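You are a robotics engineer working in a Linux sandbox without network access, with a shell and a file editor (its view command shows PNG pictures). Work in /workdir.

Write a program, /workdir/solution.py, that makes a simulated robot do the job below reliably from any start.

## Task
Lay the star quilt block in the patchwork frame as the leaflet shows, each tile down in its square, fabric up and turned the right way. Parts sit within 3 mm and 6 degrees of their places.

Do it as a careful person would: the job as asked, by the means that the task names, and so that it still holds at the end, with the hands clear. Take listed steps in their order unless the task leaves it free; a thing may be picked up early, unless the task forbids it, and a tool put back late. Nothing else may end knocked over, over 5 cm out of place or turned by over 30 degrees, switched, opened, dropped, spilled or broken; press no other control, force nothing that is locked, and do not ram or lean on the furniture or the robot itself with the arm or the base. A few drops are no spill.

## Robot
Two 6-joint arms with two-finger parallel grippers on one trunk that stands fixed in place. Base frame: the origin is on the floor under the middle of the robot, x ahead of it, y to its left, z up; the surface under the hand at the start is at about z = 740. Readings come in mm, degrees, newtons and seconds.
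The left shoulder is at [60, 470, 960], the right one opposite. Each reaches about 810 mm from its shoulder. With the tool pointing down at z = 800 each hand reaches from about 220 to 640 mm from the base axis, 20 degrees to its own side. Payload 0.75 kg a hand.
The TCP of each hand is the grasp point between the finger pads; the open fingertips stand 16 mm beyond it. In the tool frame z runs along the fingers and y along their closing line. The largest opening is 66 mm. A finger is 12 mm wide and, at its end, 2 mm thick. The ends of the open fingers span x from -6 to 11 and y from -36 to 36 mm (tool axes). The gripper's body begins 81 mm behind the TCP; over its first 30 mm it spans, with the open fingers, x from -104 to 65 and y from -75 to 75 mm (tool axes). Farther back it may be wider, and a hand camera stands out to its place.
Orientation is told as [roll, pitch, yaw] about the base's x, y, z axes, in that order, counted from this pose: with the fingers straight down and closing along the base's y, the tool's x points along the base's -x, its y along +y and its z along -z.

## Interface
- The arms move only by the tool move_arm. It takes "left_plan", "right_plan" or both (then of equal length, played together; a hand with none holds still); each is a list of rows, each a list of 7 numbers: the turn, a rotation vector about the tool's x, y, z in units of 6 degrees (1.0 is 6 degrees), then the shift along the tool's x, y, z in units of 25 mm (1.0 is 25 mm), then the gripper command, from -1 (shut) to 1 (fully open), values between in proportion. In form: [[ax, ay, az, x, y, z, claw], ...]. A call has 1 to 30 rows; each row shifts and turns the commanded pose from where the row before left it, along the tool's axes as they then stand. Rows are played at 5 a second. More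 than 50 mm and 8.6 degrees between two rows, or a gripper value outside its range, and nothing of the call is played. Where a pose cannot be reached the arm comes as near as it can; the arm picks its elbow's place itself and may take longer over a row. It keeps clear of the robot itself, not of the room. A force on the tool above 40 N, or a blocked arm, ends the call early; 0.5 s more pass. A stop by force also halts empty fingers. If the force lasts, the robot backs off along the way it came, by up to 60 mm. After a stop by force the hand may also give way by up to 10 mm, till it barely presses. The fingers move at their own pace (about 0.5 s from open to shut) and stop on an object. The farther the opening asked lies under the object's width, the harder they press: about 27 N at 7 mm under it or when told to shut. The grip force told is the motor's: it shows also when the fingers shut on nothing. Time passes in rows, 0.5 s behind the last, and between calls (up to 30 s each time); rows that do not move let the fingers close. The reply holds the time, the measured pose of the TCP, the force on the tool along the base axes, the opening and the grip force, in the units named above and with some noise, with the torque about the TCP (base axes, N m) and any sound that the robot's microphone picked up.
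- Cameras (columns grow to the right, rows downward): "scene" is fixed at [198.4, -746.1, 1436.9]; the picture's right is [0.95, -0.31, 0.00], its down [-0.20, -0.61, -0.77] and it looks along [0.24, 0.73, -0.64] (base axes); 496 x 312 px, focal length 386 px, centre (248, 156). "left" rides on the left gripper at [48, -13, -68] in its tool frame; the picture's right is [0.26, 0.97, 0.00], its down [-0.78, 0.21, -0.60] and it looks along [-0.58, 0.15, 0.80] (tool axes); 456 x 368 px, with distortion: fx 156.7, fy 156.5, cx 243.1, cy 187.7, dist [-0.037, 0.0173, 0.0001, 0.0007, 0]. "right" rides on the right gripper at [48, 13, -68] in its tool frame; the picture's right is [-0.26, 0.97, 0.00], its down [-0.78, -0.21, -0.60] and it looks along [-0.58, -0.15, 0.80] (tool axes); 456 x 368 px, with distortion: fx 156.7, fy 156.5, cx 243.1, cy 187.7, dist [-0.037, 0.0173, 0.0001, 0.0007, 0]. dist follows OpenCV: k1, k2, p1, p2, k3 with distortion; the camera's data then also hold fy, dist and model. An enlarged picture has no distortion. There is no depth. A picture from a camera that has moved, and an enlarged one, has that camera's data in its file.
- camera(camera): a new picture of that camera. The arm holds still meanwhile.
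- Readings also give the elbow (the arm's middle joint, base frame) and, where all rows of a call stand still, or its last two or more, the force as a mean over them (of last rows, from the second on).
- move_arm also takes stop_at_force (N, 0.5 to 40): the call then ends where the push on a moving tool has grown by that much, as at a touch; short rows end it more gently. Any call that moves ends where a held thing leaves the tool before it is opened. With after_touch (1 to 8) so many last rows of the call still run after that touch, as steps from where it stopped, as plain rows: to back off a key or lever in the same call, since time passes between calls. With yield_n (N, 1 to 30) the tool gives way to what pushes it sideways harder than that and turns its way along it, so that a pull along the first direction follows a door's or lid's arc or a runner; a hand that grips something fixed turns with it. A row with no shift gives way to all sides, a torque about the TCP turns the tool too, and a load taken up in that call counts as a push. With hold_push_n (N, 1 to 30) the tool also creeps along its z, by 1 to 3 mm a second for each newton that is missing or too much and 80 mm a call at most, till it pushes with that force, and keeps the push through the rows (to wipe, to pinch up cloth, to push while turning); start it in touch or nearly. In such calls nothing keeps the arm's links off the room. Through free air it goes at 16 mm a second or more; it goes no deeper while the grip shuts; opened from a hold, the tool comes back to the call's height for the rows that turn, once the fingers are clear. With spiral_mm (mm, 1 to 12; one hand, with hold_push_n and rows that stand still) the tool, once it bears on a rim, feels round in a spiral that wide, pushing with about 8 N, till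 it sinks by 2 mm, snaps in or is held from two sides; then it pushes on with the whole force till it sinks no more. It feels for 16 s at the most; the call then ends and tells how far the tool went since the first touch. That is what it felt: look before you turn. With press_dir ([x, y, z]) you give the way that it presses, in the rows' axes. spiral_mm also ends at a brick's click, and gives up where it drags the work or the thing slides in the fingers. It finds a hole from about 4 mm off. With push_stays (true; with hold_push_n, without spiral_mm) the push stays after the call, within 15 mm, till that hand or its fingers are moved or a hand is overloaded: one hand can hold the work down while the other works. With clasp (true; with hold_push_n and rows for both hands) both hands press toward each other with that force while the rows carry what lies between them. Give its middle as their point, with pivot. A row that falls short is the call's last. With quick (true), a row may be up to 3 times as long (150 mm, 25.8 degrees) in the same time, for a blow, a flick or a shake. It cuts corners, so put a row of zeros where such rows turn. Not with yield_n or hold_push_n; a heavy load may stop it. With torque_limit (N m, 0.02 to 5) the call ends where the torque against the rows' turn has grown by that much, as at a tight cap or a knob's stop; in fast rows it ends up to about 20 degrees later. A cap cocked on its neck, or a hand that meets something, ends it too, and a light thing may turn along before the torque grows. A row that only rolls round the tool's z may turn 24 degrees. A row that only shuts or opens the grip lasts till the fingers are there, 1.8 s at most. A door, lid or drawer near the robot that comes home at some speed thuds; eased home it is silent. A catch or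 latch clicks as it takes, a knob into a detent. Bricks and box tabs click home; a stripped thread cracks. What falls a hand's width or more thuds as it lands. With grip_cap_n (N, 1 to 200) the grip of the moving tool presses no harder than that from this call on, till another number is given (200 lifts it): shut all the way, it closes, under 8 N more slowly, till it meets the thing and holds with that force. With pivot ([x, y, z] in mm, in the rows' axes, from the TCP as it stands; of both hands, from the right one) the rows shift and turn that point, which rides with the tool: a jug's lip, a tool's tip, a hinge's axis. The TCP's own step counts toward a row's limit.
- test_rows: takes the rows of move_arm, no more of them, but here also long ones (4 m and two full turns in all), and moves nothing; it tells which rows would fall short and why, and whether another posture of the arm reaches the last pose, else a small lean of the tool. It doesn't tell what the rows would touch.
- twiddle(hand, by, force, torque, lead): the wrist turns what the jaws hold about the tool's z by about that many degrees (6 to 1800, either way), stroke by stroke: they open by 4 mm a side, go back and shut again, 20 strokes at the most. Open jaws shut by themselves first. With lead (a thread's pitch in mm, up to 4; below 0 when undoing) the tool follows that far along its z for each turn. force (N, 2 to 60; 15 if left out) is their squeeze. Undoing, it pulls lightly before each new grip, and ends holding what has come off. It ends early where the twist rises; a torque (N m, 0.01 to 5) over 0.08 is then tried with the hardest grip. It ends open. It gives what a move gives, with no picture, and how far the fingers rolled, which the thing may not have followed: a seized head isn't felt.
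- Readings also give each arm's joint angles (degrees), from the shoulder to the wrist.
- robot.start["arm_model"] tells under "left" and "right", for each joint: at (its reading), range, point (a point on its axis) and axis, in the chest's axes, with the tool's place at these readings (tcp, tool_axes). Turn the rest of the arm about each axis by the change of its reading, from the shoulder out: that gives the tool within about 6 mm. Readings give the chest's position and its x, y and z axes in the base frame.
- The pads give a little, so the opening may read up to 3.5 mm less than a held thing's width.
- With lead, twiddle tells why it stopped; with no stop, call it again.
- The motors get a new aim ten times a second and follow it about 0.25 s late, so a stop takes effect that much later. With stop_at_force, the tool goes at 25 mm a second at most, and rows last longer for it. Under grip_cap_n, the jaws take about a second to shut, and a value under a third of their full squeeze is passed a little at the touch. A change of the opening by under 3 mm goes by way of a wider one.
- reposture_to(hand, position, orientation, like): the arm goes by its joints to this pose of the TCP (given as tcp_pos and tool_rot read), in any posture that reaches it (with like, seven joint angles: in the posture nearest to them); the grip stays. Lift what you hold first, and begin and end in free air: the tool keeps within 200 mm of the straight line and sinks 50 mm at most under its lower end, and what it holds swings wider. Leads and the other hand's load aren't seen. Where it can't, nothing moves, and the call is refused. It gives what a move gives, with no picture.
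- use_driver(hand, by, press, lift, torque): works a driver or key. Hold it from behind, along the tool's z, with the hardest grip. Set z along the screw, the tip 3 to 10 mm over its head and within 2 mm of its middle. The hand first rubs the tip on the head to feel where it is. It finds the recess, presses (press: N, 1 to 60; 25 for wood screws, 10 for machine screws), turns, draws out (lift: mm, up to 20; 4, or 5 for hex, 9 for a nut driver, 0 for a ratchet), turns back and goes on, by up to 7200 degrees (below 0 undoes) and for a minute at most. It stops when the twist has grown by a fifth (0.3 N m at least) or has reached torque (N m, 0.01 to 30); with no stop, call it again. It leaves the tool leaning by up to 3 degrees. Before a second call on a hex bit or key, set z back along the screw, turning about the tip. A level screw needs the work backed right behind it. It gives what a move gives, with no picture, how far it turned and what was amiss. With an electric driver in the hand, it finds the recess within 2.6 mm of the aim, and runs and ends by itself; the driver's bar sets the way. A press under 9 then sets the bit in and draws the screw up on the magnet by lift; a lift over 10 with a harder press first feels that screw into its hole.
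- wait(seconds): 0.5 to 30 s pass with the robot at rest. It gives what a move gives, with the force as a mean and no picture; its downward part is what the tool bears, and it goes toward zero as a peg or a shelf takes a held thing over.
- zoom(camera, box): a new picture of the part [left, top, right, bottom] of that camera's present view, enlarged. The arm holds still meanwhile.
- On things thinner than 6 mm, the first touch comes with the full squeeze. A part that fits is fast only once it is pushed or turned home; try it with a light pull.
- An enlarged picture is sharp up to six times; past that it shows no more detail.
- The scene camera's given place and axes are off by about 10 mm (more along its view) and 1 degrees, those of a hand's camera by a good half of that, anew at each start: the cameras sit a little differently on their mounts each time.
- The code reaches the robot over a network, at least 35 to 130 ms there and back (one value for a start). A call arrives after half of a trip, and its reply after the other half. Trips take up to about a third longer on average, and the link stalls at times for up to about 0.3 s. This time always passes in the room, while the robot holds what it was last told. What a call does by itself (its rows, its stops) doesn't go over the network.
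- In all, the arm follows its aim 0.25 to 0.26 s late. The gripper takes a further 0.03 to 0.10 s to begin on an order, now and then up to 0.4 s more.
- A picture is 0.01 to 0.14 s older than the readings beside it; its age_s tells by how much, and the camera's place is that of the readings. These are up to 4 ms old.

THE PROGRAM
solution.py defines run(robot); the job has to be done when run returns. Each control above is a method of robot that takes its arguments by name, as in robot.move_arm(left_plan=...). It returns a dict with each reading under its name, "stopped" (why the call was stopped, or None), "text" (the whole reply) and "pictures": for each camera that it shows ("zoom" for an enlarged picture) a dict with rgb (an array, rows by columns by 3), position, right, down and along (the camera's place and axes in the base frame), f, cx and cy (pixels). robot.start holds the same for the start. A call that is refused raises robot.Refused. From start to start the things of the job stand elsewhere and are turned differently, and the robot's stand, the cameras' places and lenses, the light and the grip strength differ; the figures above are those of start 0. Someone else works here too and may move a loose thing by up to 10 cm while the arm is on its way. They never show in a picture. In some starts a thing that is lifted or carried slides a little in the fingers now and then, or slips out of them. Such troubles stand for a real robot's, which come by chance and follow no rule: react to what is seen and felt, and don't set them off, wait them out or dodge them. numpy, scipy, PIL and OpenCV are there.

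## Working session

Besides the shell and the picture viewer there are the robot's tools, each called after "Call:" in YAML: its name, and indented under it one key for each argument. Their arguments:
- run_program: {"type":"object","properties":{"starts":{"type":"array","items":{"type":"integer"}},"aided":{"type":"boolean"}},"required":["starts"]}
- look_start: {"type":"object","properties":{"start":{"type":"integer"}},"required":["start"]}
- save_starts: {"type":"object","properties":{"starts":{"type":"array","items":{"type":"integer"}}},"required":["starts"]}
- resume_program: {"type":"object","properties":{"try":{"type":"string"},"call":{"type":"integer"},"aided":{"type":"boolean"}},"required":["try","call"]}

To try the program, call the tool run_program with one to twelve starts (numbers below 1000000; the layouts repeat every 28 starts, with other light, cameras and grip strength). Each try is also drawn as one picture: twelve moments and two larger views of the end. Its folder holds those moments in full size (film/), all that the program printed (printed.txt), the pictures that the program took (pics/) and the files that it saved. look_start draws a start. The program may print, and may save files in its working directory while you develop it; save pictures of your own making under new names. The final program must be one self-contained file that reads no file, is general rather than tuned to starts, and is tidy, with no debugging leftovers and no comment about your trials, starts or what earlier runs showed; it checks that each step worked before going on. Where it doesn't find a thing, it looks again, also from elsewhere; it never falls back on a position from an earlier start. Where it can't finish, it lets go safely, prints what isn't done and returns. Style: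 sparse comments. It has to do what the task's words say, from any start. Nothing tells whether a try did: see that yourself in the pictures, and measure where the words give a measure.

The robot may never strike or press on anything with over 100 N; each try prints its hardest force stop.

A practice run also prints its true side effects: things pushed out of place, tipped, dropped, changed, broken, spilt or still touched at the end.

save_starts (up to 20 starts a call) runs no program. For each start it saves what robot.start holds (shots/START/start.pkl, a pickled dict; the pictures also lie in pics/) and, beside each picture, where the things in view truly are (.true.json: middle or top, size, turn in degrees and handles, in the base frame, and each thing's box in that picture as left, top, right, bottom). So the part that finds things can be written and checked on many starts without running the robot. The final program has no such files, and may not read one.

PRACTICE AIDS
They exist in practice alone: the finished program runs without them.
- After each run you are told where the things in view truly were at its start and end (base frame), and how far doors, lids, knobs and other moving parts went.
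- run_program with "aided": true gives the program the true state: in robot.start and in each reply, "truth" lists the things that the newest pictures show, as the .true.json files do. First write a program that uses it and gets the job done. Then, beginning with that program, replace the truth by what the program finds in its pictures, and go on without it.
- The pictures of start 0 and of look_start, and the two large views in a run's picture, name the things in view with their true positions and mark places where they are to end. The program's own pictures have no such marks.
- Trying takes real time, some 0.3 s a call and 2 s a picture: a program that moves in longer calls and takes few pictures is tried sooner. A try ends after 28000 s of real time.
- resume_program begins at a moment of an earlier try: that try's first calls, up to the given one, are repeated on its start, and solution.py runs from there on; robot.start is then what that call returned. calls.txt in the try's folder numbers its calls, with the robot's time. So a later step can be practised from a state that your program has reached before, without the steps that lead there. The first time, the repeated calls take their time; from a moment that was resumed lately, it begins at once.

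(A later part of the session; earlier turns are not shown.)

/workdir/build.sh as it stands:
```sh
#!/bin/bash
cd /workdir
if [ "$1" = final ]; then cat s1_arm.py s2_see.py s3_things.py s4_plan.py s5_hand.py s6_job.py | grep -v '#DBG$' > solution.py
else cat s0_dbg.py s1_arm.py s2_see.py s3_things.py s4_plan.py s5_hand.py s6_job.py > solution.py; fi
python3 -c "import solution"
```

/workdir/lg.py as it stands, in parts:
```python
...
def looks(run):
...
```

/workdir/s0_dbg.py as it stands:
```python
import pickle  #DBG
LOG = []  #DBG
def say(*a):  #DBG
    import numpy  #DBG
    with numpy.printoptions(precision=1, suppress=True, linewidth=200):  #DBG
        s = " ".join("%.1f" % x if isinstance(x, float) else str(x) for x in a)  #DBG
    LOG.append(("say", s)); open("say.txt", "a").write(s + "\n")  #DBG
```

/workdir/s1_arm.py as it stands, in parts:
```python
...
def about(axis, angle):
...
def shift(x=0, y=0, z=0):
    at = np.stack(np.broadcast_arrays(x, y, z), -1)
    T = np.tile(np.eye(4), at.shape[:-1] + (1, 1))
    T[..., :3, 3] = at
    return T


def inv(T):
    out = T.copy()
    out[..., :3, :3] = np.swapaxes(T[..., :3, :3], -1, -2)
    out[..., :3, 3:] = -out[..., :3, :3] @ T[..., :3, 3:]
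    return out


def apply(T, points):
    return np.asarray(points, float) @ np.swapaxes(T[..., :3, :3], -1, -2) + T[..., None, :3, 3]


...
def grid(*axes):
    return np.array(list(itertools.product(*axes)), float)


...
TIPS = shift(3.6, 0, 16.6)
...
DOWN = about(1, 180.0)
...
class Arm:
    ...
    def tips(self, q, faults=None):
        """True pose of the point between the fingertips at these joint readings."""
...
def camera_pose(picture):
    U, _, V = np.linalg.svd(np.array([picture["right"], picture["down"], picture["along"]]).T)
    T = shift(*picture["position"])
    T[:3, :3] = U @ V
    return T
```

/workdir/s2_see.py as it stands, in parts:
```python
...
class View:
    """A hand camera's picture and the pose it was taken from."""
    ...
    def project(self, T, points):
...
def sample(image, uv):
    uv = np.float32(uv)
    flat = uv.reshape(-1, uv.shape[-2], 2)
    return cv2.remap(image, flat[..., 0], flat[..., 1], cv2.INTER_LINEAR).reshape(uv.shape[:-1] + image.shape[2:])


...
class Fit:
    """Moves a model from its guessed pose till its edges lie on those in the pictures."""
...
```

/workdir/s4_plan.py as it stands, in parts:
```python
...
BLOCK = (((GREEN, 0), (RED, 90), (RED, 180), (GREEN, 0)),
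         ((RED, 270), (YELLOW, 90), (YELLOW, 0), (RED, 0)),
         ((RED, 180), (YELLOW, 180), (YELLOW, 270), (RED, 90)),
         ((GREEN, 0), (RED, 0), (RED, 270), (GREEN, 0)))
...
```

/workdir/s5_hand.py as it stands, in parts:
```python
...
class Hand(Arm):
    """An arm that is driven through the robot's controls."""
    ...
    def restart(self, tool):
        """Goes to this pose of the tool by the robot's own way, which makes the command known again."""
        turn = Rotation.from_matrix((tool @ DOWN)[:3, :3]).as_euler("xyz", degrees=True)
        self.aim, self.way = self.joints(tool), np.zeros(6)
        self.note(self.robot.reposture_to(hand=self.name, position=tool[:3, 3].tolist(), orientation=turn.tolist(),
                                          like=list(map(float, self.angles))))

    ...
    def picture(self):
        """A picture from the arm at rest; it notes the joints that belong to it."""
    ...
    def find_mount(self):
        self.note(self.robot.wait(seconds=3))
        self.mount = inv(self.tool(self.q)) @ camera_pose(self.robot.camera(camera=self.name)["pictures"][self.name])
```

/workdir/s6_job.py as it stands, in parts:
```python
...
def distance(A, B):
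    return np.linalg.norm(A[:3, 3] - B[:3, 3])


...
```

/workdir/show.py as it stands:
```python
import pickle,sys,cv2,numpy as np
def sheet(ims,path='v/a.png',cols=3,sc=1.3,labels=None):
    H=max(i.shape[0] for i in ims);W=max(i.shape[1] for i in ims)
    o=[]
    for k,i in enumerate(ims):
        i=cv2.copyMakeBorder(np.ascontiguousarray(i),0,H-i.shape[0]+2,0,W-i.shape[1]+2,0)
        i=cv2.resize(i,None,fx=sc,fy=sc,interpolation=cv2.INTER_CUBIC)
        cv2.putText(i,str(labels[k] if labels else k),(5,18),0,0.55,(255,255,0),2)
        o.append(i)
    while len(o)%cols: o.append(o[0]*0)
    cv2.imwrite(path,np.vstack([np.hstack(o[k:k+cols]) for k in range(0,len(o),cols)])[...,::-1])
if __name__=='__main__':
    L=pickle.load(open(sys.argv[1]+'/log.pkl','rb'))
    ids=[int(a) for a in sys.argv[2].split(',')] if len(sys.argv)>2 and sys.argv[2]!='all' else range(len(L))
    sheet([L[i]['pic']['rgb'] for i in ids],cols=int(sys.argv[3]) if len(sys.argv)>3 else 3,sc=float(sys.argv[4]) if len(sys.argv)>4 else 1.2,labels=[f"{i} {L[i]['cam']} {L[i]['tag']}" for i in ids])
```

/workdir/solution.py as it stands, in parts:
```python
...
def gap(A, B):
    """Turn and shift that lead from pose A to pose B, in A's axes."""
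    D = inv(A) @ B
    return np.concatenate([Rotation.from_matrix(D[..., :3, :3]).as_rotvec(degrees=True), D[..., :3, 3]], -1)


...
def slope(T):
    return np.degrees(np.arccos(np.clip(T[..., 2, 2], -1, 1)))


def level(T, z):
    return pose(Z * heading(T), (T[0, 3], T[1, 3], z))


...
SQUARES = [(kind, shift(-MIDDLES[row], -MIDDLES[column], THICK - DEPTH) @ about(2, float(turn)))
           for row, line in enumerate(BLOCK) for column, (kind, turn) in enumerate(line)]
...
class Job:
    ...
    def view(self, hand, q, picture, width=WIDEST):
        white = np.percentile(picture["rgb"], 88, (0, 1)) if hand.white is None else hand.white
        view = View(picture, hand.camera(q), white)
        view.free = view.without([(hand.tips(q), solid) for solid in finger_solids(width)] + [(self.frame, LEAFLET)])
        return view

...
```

View /workdir/v/a.png

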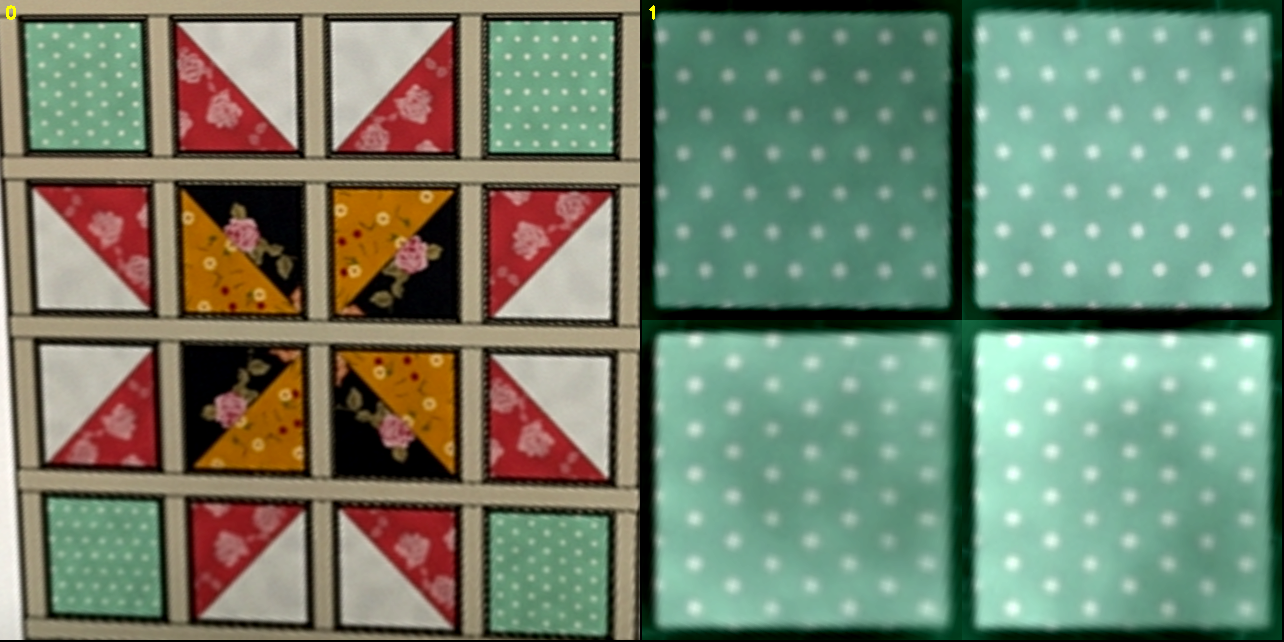

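```bash
cd /workdir
cat > e8.py <<'E'
def run(robot):
    h=Hand(robot,'right');h.restart(h.home@inv(TIPS))
    h.restart(shift(600,-190,850)@about(2,180)@about(1,50)@DOWN@inv(TIPS))
    h.find_mount();p=h.picture();v=View(p,camera_pose(p),1)
    u,w=v.project(np.eye(4),np.array([(716,-165,830)]))[0];k=180/456
    for a,b in ((122,133),(303,68),(215,320),(352,283)):
        x,y=u-90+a*k,w-72+b*k
        robot.zoom(camera='right',box=[int(x-30),max(int(y-24),0),int(x+30),int(y+24)])
E
cat s0_dbg.py s1_arm.py s2_see.py s3_things.py s4_plan.py s5_hand.py e8.py > solution.py
```

```text
(no output)
```

Call:
run_program:
  starts: [0]

```text
start 0: the program ran to its end; ended at 8 s after 9 calls; force stops 0; side effects: none; picture: runs/018_start0/film.png
truly, at the start (base frame, mm): yellow and black patch tile middle [525.0, 160.0, 750.0], turned -180.0 degrees; red and white patch tile middle [357.0, -209.0, 750.0], turned -78.0 degrees; red and white patch tile middle [507.0, -382.0, 750.0], turned 89.0 degrees; green dotted patch tile middle [340.0, -327.0, 750.0], turned 24.0 degrees; yellow and black patch tile middle [445.0, 160.0, 750.0], turned -90.0 degrees; red and white patch tile middle [445.0, -220.0, 750.0], turned 93.0 degrees; red and white patch tile middle [525.0, 242.0, 750.0], turned -176.0 degrees; green dotted patch tile middle [445.0, 242.0, 750.0], turned 88.0 degrees; yellow and black patch tile middle [605.0, -220.0, 750.0], turned 0.0 degrees; red and white patch tile middle [365.0, 242.0, 750.0], turned 89.0 degrees; red and white patch tile middle [668.0, -311.0, 750.0], turned 14.0 degrees; green dotted patch tile middle [605.0, 160.0, 750.0], turned 92.0 degrees; yellow and black patch tile middle [525.0, -220.0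, 750.0], turned 177.0 degrees; red and white patch tile middle [607.0, 284.0, 750.0], turned -176.0 degrees; red and white patch tile middle [320.0, 164.0, 750.0], turned -141.0 degrees; green dotted patch tile middle [525.0, -302.0, 750.0], turned 3.0 degrees
truly, at the end (base frame, mm): yellow and black patch tile middle [525.0, 160.0, 750.0], turned -180.0 degrees; red and white patch tile middle [357.0, -209.0, 750.0], turned -78.0 degrees; red and white patch tile middle [507.0, -382.0, 750.0], turned 89.0 degrees; green dotted patch tile middle [340.0, -327.0, 750.0], turned 24.0 degrees; yellow and black patch tile middle [445.0, 160.0, 750.0], turned -90.0 degrees; red and white patch tile middle [445.0, -220.0, 750.0], turned 93.0 degrees; red and white patch tile middle [525.0, 242.0, 750.0], turned -176.0 degrees; green dotted patch tile middle [445.0, 242.0, 750.0], turned 88.0 degrees; yellow and black patch tile middle [605.0, -220.0, 750.0], turned 0.0 degrees; red and white patch tile middle [365.0, 242.0, 750.0], turned 89.0 degrees; red and white patch tile middle [668.0, -311.0, 750.0], turned 14.0 degrees; green dotted patch tile middle [605.0, 160.0, 750.0], turned 92.0 degrees; yellow and black patch tile middle [525.0, -220.0, 750.0], turned 177.0 degrees; red and white patch tile middle [607.0, 284.0, 750.0], turned -176.0 degrees; red and white patch tile middle [320.0, 164.0, 750.0], turned -141.0 degrees; green dotted patch tile middle [525.0, -302.0, 750.0], turned 3.0 degrees
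```

```bash
cd /workdir && ./build.sh; python3 - <<'E'
import cv2,glob
from show import sheet
F=sorted(glob.glob('runs/018_start0/pics/*zoom.png'));ims=[cv2.imread(f)[...,::-1] for f in F];print([i.shape for i in ims])
sheet(ims,cols=2,sc=1,labels=[f[-12:-9] for f in F])
E
```

```text
[(373, 456, 3), (373, 456, 3), (373, 456, 3), (373, 456, 3)]
```

View /workdir/v/a.png

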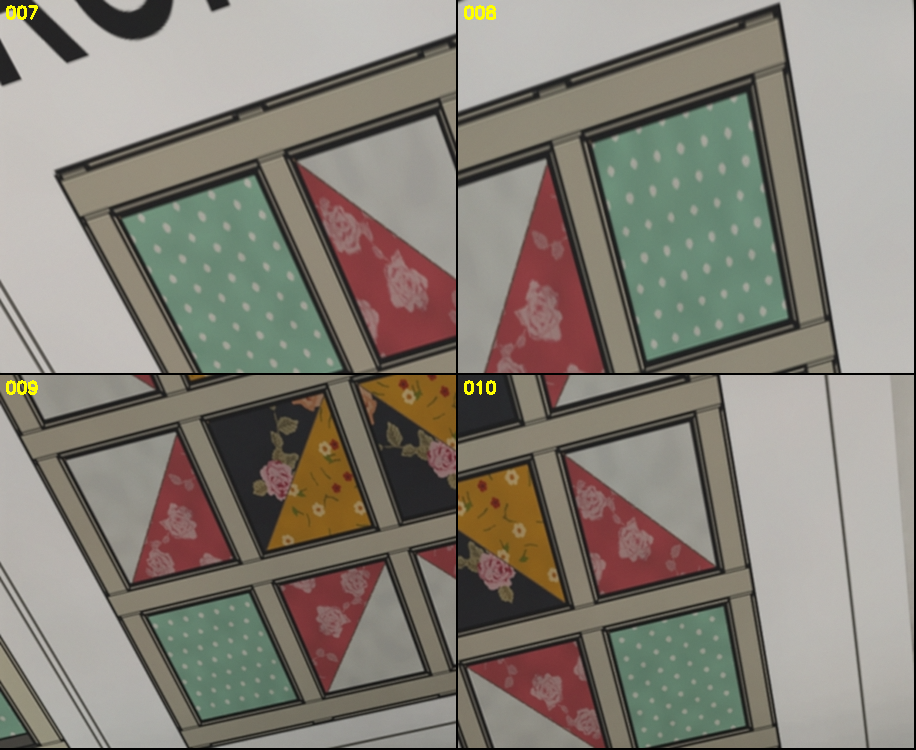

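```bash
cd /workdir && cat > c9.py <<'E'
from lg import *
import glob
from scipy.optimize import minimize
t=np.arange(-21,21.1,.5);P=np.stack(np.meshgrid(t,t,[0.],indexing='ij'),-1)[:,:,0]
def hp(a): a=np.log(np.float32(a[...,0])+10);a=a-cv2.GaussianBlur(a,(0,0),6);return a/np.linalg.norm(a)
def dots(p,P=P):
    a,b,x0,y0=p;x,y=P[...,0]-x0,P[...,1]-y0
    return np.cos(2*np.pi*x/b)+2*np.cos(np.pi*x/b)*np.cos(2*np.pi*y/a)
def corr(f,p,k=0): d=dots(p,apply(about(2,-90.*k),P));return (f*d).sum()/np.linalg.norm(d)
fs=[]
for v in looks('016_start0'):
    if v.tag=='pick':
        tip=v.arm.tips(v.q);e=min([e for e in v.after if e[0]=='measure'],key=lambda e:distance(e[3],tip))
        if e[1]==2: fs.append(hp(sample(v.raw,v.project(e[3],P))))
np.set_printoptions(precision=2)
best=max(grid([7.35],[6.37],np.arange(0,6.4,.5),np.arange(0,7.4,.5)),key=lambda p:corr(fs[0],p));p=minimize(lambda p:-corr(fs[0],p),best,method='Nelder-Mead').x
ps=[]
for f in fs:
    c=[corr(f,p,k) for k in range(4)];k=np.argmax(c);ps.append(minimize(lambda p:-corr(f,p,k),p,method='Nelder-Mead').x);print(np.array(c),ps[-1])
p=np.mean(ps,0);print(p)
for f,seed in zip(sorted(glob.glob('runs/018_start0/pics/*zoom.png')),((220,280),(235,230),(222,285),(222,300))):
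    im=cv2.imread(f)[...,::-1].astype(int);m=np.uint8((im[...,1]-im[...,0]>12));m=cv2.morphologyEx(m,cv2.MORPH_CLOSE,np.ones((9,9),np.uint8))
    n,l=cv2.connectedComponents(m);c=cv2.findContours(np.uint8(l==l[seed[1],seed[0]]),0,1)[0][0];Q=np.float32(cv2.approxPolyDP(cv2.convexHull(c),8,True)[:,0])
    if len(Q)!=4: print(Q);continue
    Q=Q[np.argsort(Q[:,1])];Q=np.vstack([Q[:2][np.argsort(Q[:2,0])],Q[2:][np.argsort(Q[2:,0])]]);h=23.3
    M=cv2.getPerspectiveTransform(np.float32([(h,h),(h,-h),(-h,h),(-h,-h)]),Q);uv=cv2.perspectiveTransform(np.float32(P[...,:2]),M)
    print(f[-12:-9],Q.ravel(),np.array([corr(hp(sample(np.float32(im),uv)),p,k) for k in range(4)]))
E
python3 c9.py
```

```text
[ 0.82  0.   -0.26 -0.  ] [7.28 6.33 1.1  4.79]
[ 0.79 -0.   -0.29 -0.  ] [7.29 6.33 1.32 4.81]
[-0.   -0.29 -0.01  0.84] [7.25 6.31 1.41 4.65]
[ 0.   -0.26  0.    0.84] [7.27 6.34 1.21 4.64]
[7.27 6.33 1.26 4.72]
007 [122. 219. 254. 175. 200. 372. 341. 372.] [-0.   -0.07 -0.   -0.1 ]
008 [136. 144. 287.  93. 189. 360. 330. 316.] [-0.27 -0.01  0.67 -0.01]
009 [149. 242. 248. 218. 202. 344. 295. 323.] [ 0.69  0.   -0.11 -0.  ]
010 [152. 258. 264. 232. 179. 372. 287. 349.] [-0.02  0.46  0.   -0.34]
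```

```bash
cd /workdir && cp s3_things.py v/s3_016.py && cp s2_see.py v/s2_016.py && cat > p1.py <<'E'
STEP = 0.6
FACE = np.stack(np.meshgrid(*[np.arange(-37, 38) * STEP] * 2, [0.0], indexing="ij"), -1)[:, :, 0]


def face(view, T):
    """The fabric of a tile at T as seen from straight above, and where it is in sight."""
    uv = view.project(T, FACE)
    return np.log(sample(view.rgb, uv) + 20), np.float32(sample(view.free, uv) > 0)


def detail(image, free, blur):
    fine, broad = (cv2.GaussianBlur(image * free[..., None], (0, 0), s) / (cv2.GaussianBlur(free, (0, 0), s)[..., None] + 1e-6)
                   for s in (blur / STEP, (blur + 3) / STEP))
    d = (fine - broad) * free[..., None]
    return d / (np.linalg.norm(d) + 1e-6)


def follow(view, T, known, blur):
    """Finds how far each patch of the known print lies off its place, in the form that trace gives."""
    seen, free = face(view, T)
    a, b = detail(known, free, blur), detail(seen, free, blur)
    slopes = np.stack(np.gradient(a + b, 2 * STEP, axis=(0, 1)), -1) * cv2.erode(free, None)[..., None, None]

    def patches(x):
        return x.reshape(5, 15, 5, 15, -1).sum((1, 3)).reshape((25,) + x.shape[2:])

    power = np.square(slopes).sum((2, 3))[..., None] + 1e-12
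    points = np.repeat(patches(power * FACE) / patches(power), 2, 0)
    strength, ways = np.linalg.eigh(patches(np.einsum("ijca,ijcb->ijab", slopes, slopes)))
    slid = np.einsum("pak,pa->pk", ways, patches(np.einsum("ijca,ijc->ija", slopes, a - b))) / (strength + 1e-9)
    ways = np.pad(ways.transpose(0, 2, 1).reshape(-1, 2), ((0, 0), (0, 1)))
    places = points + ways * np.clip(slid, -2 * blur, 2 * blur).reshape(-1, 1)
    uv = view.project(T, places)
    tangent = view.project(T, places + np.cross(Z, ways) / 2) - uv
    normal = tangent[:, ::-1] * (1, -1) / (np.linalg.norm(tangent, axis=1, keepdims=True) + 1e-9)
    span = SP0 * blur * np.sqrt(SP1 + strength.sum() / 25 / (strength.ravel() + 1e-9))
    good = span < 12 * blur
    return (points[good], uv[good], normal[good], span[good]), good.sum()
SP0,SP1=1.6,.5

def agreement(view, T, known):
    seen, free = face(view, T)
    return (detail(known, free, 0.8) * detail(seen, free, 0.8)).sum()
E
cat > c10.py <<'E'
from lg import *
import solution
exec(open('p1.py').read())
np.set_printoptions(precision=2)
def dots(k):
    x,y=np.moveaxis(apply(about(2,-90.*k),FACE)[...,:2]-(1.26,4.72),-1,0)
    return np.float32(np.cos(2*np.pi*x/6.33)+2*np.cos(np.pi*x/6.33)*np.cos(2*np.pi*y/7.27))[...,None]*np.float32([1,1,1])
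def load(run):
    V=looks(run);pr=[0,0,0];w=[0,0,0];C=[];cur=None
    for n,v in enumerate(V):
        tip=v.arm.tips(v.q)
        if v.tag=='pick':
            M=[e for e in v.after if e[0]=='measure'];e=min(M,key=lambda e:distance(e[3],tip));k,T=e[1],e[3]
            if k==2: T=T@about(2,90.*np.argmax([agreement(v,T,dots(j)) for j in range(4)]))
            if slope(T)<1.2 and T[2,3]<760 and e[5]>.5 and distance(T,tip)<45: pr[k]=pr[k]+face(v,level(T,T[2,3]))[0];w[k]+=1
            cur=dict(kind=k,hold=[],seat=[],n=n);C.append(cur)
        elif v.tag.startswith('lay'):
            H=[e for e in v.after if e[0]=='hold'];v.free[:]=1
            if not cur['hold']: cur['h0']=H[0][1]
            v.T=inv(tip)@v.T;cur['hold'].append(v)
        elif v.tag.startswith('seat'):
            F=[e for e in v.after if e[0]=='frame'][0];F=F[2] if F[3]>=20 and F[4]>=.45 else F[1];v.T=inv(F)@v.T;cur['seat'].append(v)
            s=[e[1] for e in v.after if e[0]=='say' and e[1].startswith('  seat')]
            if s: cur['sq']=int(s[0].split()[1])
    return [np.float32(p/max(x,1)) for p,x in zip(pr,w)],C
def best(vs,k,T,known): return max((T@about(2,90.*j) for j in range(4 if k==2 else 1)),key=lambda T:agreement(vs[0],T,known))
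def fitp(vs,T,known,spread,blurs=(1.6,1.1,.7,.7)): return Fit(vs,T,spread,lambda v,T,b:follow(v,T,known,b),blurs)
if __name__=='__main__':
  for run in sys.argv[1:]:
    pr,C=load(run)
    for c in C:
        k=c['kind']
        if 'sq' in c:
            S=best(c['seat'],k,SQUARES[c['sq']][1],pr[k]);f=fitp(c['seat'],S,pr[k],(6,6,10,10,10,6))
            print('seat',k,c['sq'],gap(S,f.T),f.doubt[[0,1,5]],'%.2f'%agreement(c['seat'][0],f.T,pr[k]),end='')
        if c['hold']:
            T0=best(c['hold'],k,inv(c['h0']),pr[k]);G=np.array([gap(T0,fitp([v],T0,pr[k],(6,6,10,10,10,6)).T) for v in c['hold']])
            print('  hold',G.mean(0).round(1),np.ptp(G,axis=0).round(1))
E
OMP_NUM_THREADS=1 python3 c10.py 016_start0 016_start1
```

```text
seat 0 6 [-0.14 -0.06 -0.32  0.36 -0.12 -0.37] [0.99 1.01 0.23] 0.99  hold [-0.6 -0.1  0.2 -1.4 -1.1 -0.1] [0.1 0.1 0.  0.  0.  0. ]
seat 0 5 [-0.04  0.13  0.    0.51 -0.36 -0.44] [0.83 0.72 0.2 ] 1.00  hold [ 0.5  0.  -0.1  1.9  0.8 -0.8] [0.3 0.1 0.1 0.  0.  0. ]
seat 0 9 [-0.44  0.4   0.21  0.04 -0.01 -0.55] [0.93 0.96 0.21] 0.99  hold [-0.1  0.2 -0.1  1.1  0.   0.5] [0.1 0.2 0.  0.  0.  0. ]
seat 0 10 [-0.21 -0.21 -0.03 -0.07 -0.59 -0.06] [1.13 1.13 0.23] 0.99  hold [0.3 0.1 0.1 0.7 1.1 1.2] [0. 0. 0. 0. 0. 0.]
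seat 1 1 [-0.13  0.13 -0.25 -0.33  0.61 -0.41] [0.9  1.02 0.24] 1.00  hold [ 1.4 -1.   0.1  0.6 -2.4  0.6] [0.8 0.3 0.1 0.  0.1 0.1]
seat 1 2 [-0.13 -0.07  0.09 -0.32 -0.08 -0.33] [1.92 1.74 0.42] 0.99  hold [-1.6  2.6 -1.2  1.1  0.  -0.7] [0.6 0.4 0.2 0.  0.  0.1]
seat 1 8 [ 0.13 -0.27  0.14 -0.38 -0.38 -0.43] [1.21 1.14 0.2 ] 1.00  hold [ 0.  -0.1 -1.  -1.4  0.1 -4.2] [0.5 0.3 0.1 0.  0.1 0.3]
seat 1 4 [ 0.05  0.15 -0.11 -0.25  0.22 -0.54] [1.02 0.95 0.24] 1.00  hold [ 1.7 -0.6 -0.2 -0.4 -0.3  0.3] [0.2 0.4 0.  0.  0.  0.1]
seat 1 7 [-0.86  0.7  -0.28  0.05 -0.02  0.2 ] [1.54 1.5  0.38] 0.99  hold [-1.  -0.3 -0.2 -0.4  0.4  1.8] [0.  0.4 0.1 0.  0.  0.1]
seat 1 11 [-0.71  0.91 -0.58  0.41  0.29 -0.06] [1.42 1.38 0.28] 1.00  hold [ 0.7 -0.2  0.   1.7 -1.1  0.6] [0.4 0.1 0.1 0.  0.1 0.2]
seat 1 13 [-0.21  0.77  0.41 -0.07 -0.59 -0.16] [1.29 1.25 0.21] 1.00  hold [-0.2 -0.  -0.2  1.3 -1.2  0.3] [0.1 0.1 0.1 0.  0.  0. ]
seat 1 14 [-0.11 -0.27 -0.27 -0.26 -0.06  0.05] [1.37 1.34 0.3 ] 1.00  hold [-0.4 -0.5  0.2 -0.3 -0.7 -0.1] [0.6 0.3 0.1 0.1 0.  0.1]
seat 2 0 [ 0.06  0.08  0.37 -0.3   0.28 -0.41] [0.66 0.6  0.19] 0.97  hold [ 0.1 -0.1  0.  -1.7 -0.5  0.1] [0.2 0.5 0.1 0.  0.  0. ]
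seat 2 12 [ 0.23 -0.04  0.42 -0.24 -0.37 -0.4 ] [0.82 0.83 0.18] 0.98  hold [ 0.   0.1 -0.2 -0.5  1.5  0.3] [0.1 0.1 0.1 0.  0.  0. ]
seat 2 15 [-0.04  0.31 -0.02 -1.45  0.48  0.3 ] [1.08 1.1  0.23] 0.96  hold [ 0.4 -0.5  0.1  1.5 -0.2  0.1] [0.1 0.2 0.1 0.  0.  0. ]
seat 2 3 [ 0.22 -1.06  0.49 -0.39 -0.15  0.07] [1.01 0.97 0.26] 0.95  hold [-0.2 -0.3  0.1  0.5 -0.3 -0.2] [0.4 0.1 0.1 0.  0.  0. ]
  hold [-0.1 -0.2 -0.1 -0.1 -0.7  0.9] [0.1 0.1 0.  0.  0.  0.1]
seat 0 6 [ 0.14  0.25  0.07  0.32  0.17 -0.55] [0.97 0.77 0.3 ] 0.99  hold [-0.   0.2 -0.1 -0.5 -0.   0.4] [0.1 0.1 0.  0.  0.  0.1]
seat 0 6 [-0.01  0.27  0.33 -0.16  0.23 -0.44] [0.99 0.78 0.3 ] 0.99  hold [-2.4 -6.1 -1.2 -0.7 -0.1 -1.6] [0.5 0.2 0.1 0.  0.  0.2]
seat 0 6 [-0.01  0.02 -0.1   0.44  0.24 -0.4 ] [0.89 0.82 0.26] 0.99  hold [-1.7 -6.4 -1.1 -0.4 -1.2 -2.3] [0.4 0.2 0.1 0.  0.  0.2]
seat 0 10 [-0.12  0.04  0.18 -0.5   0.06 -0.44] [0.97 1.04 0.27] 0.99  hold [-3.3  1.1  0.4 -0.3  0.  -2.2] [0.1 0.  0.  0.  0.  0. ]
seat 0 10 [-0.17 -0.04 -0.13 -0.71  0.4  -0.3 ] [1.1  1.07 0.29] 0.99  hold [-0.3 -0.6 -0.2  1.  -1.2  1. ] [0.1 0.  0.  0.  0.  0. ]
seat 0 9 [ 0.29 -0.    0.14  0.01  0.08  0.27] [0.89 1.05 0.25] 0.99  hold [-0.6  0.3  0.1 -0.1  0.8 -0.2] [0.1 0.2 0.  0.  0.  0.1]
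seat 0 5 [ 0.17 -0.05 -0.07 -0.07 -0.14 -0.31] [1.05 0.9  0.26] 0.99  hold [-0.  -2.2  0.1 -0.8  1.9 -2.9] [0.3 0.1 0.  0.  0.  0.1]
seat 1 2 [-0.25 -0.25  0.02 -0.03 -0.11 -0.36] [1.45 1.13 0.41] 0.98  hold [ 0.9  0.3 -3.1  0.5 -0.9 -0.2] [0.6 0.7 2.7 1.2 0.4 0.3]
seat 1 1 [-0.25  0.26  0.39  0.47 -0.27 -0.05] [1.39 1.51 0.36] 1.00  hold [ 0.5 -0.1  0.1 -1.4 -0.3  0.1] [0.7 0.4 0.1 0.1 0.  0.3]
seat 1 4 [ 0.18  0.02 -0.18  0.01  0.34 -0.1 ] [1.37 1.27 0.29] 1.00  hold [ 0.2 -0.7  0.2 -2.  -0.  -0. ] [0.4 0.2 0.  0.  0.  0.2]
seat 1 8 [-0.41  0.29  0.37  0.08  0.06  0.06] [1.6  1.51 0.35] 1.00  hold [ 0.1 -0.5 -0.2  0.4  1.7  0.2] [0.3 0.2 0.2 0.1 0.1 0.1]
seat 1 11 [-0.34  0.25 -0.3   0.42 -0.19 -0.42] [1.39 1.38 0.25] 0.99  hold [ 0.9  0.4 -0.4  0.3  1.3 -0.6] [0.1 0.3 0.  0.4 0.1 0.8]
seat 1 7 [-1.56  1.35  0.11 -0.5  -0.43  0.29] [1.4  1.3  0.36] 0.99  hold [-0.7 -1.4 -0.3 -0.6 -0.6 -0.3] [0.3 0.2 0.  0.  0.  0.2]
seat 1 13 [-0.5   0.55  0.45 -0.21  0.16  0.2 ] [1.5  1.43 0.27] 1.00  hold [-0.  -0.6 -0.2  0.3 -0.9  1.3] [0.1 0.3 0.1 0.  0.1 0.1]
seat 1 14 [ 0.31 -0.2  -0.13  0.28 -0.19 -0.4 ] [1.42 1.39 0.27] 0.99  hold [ 0.3 -0.6 -0.2  0.6 -3.1  0.4] [0.  0.3 0.1 0.  0.  0. ]
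```

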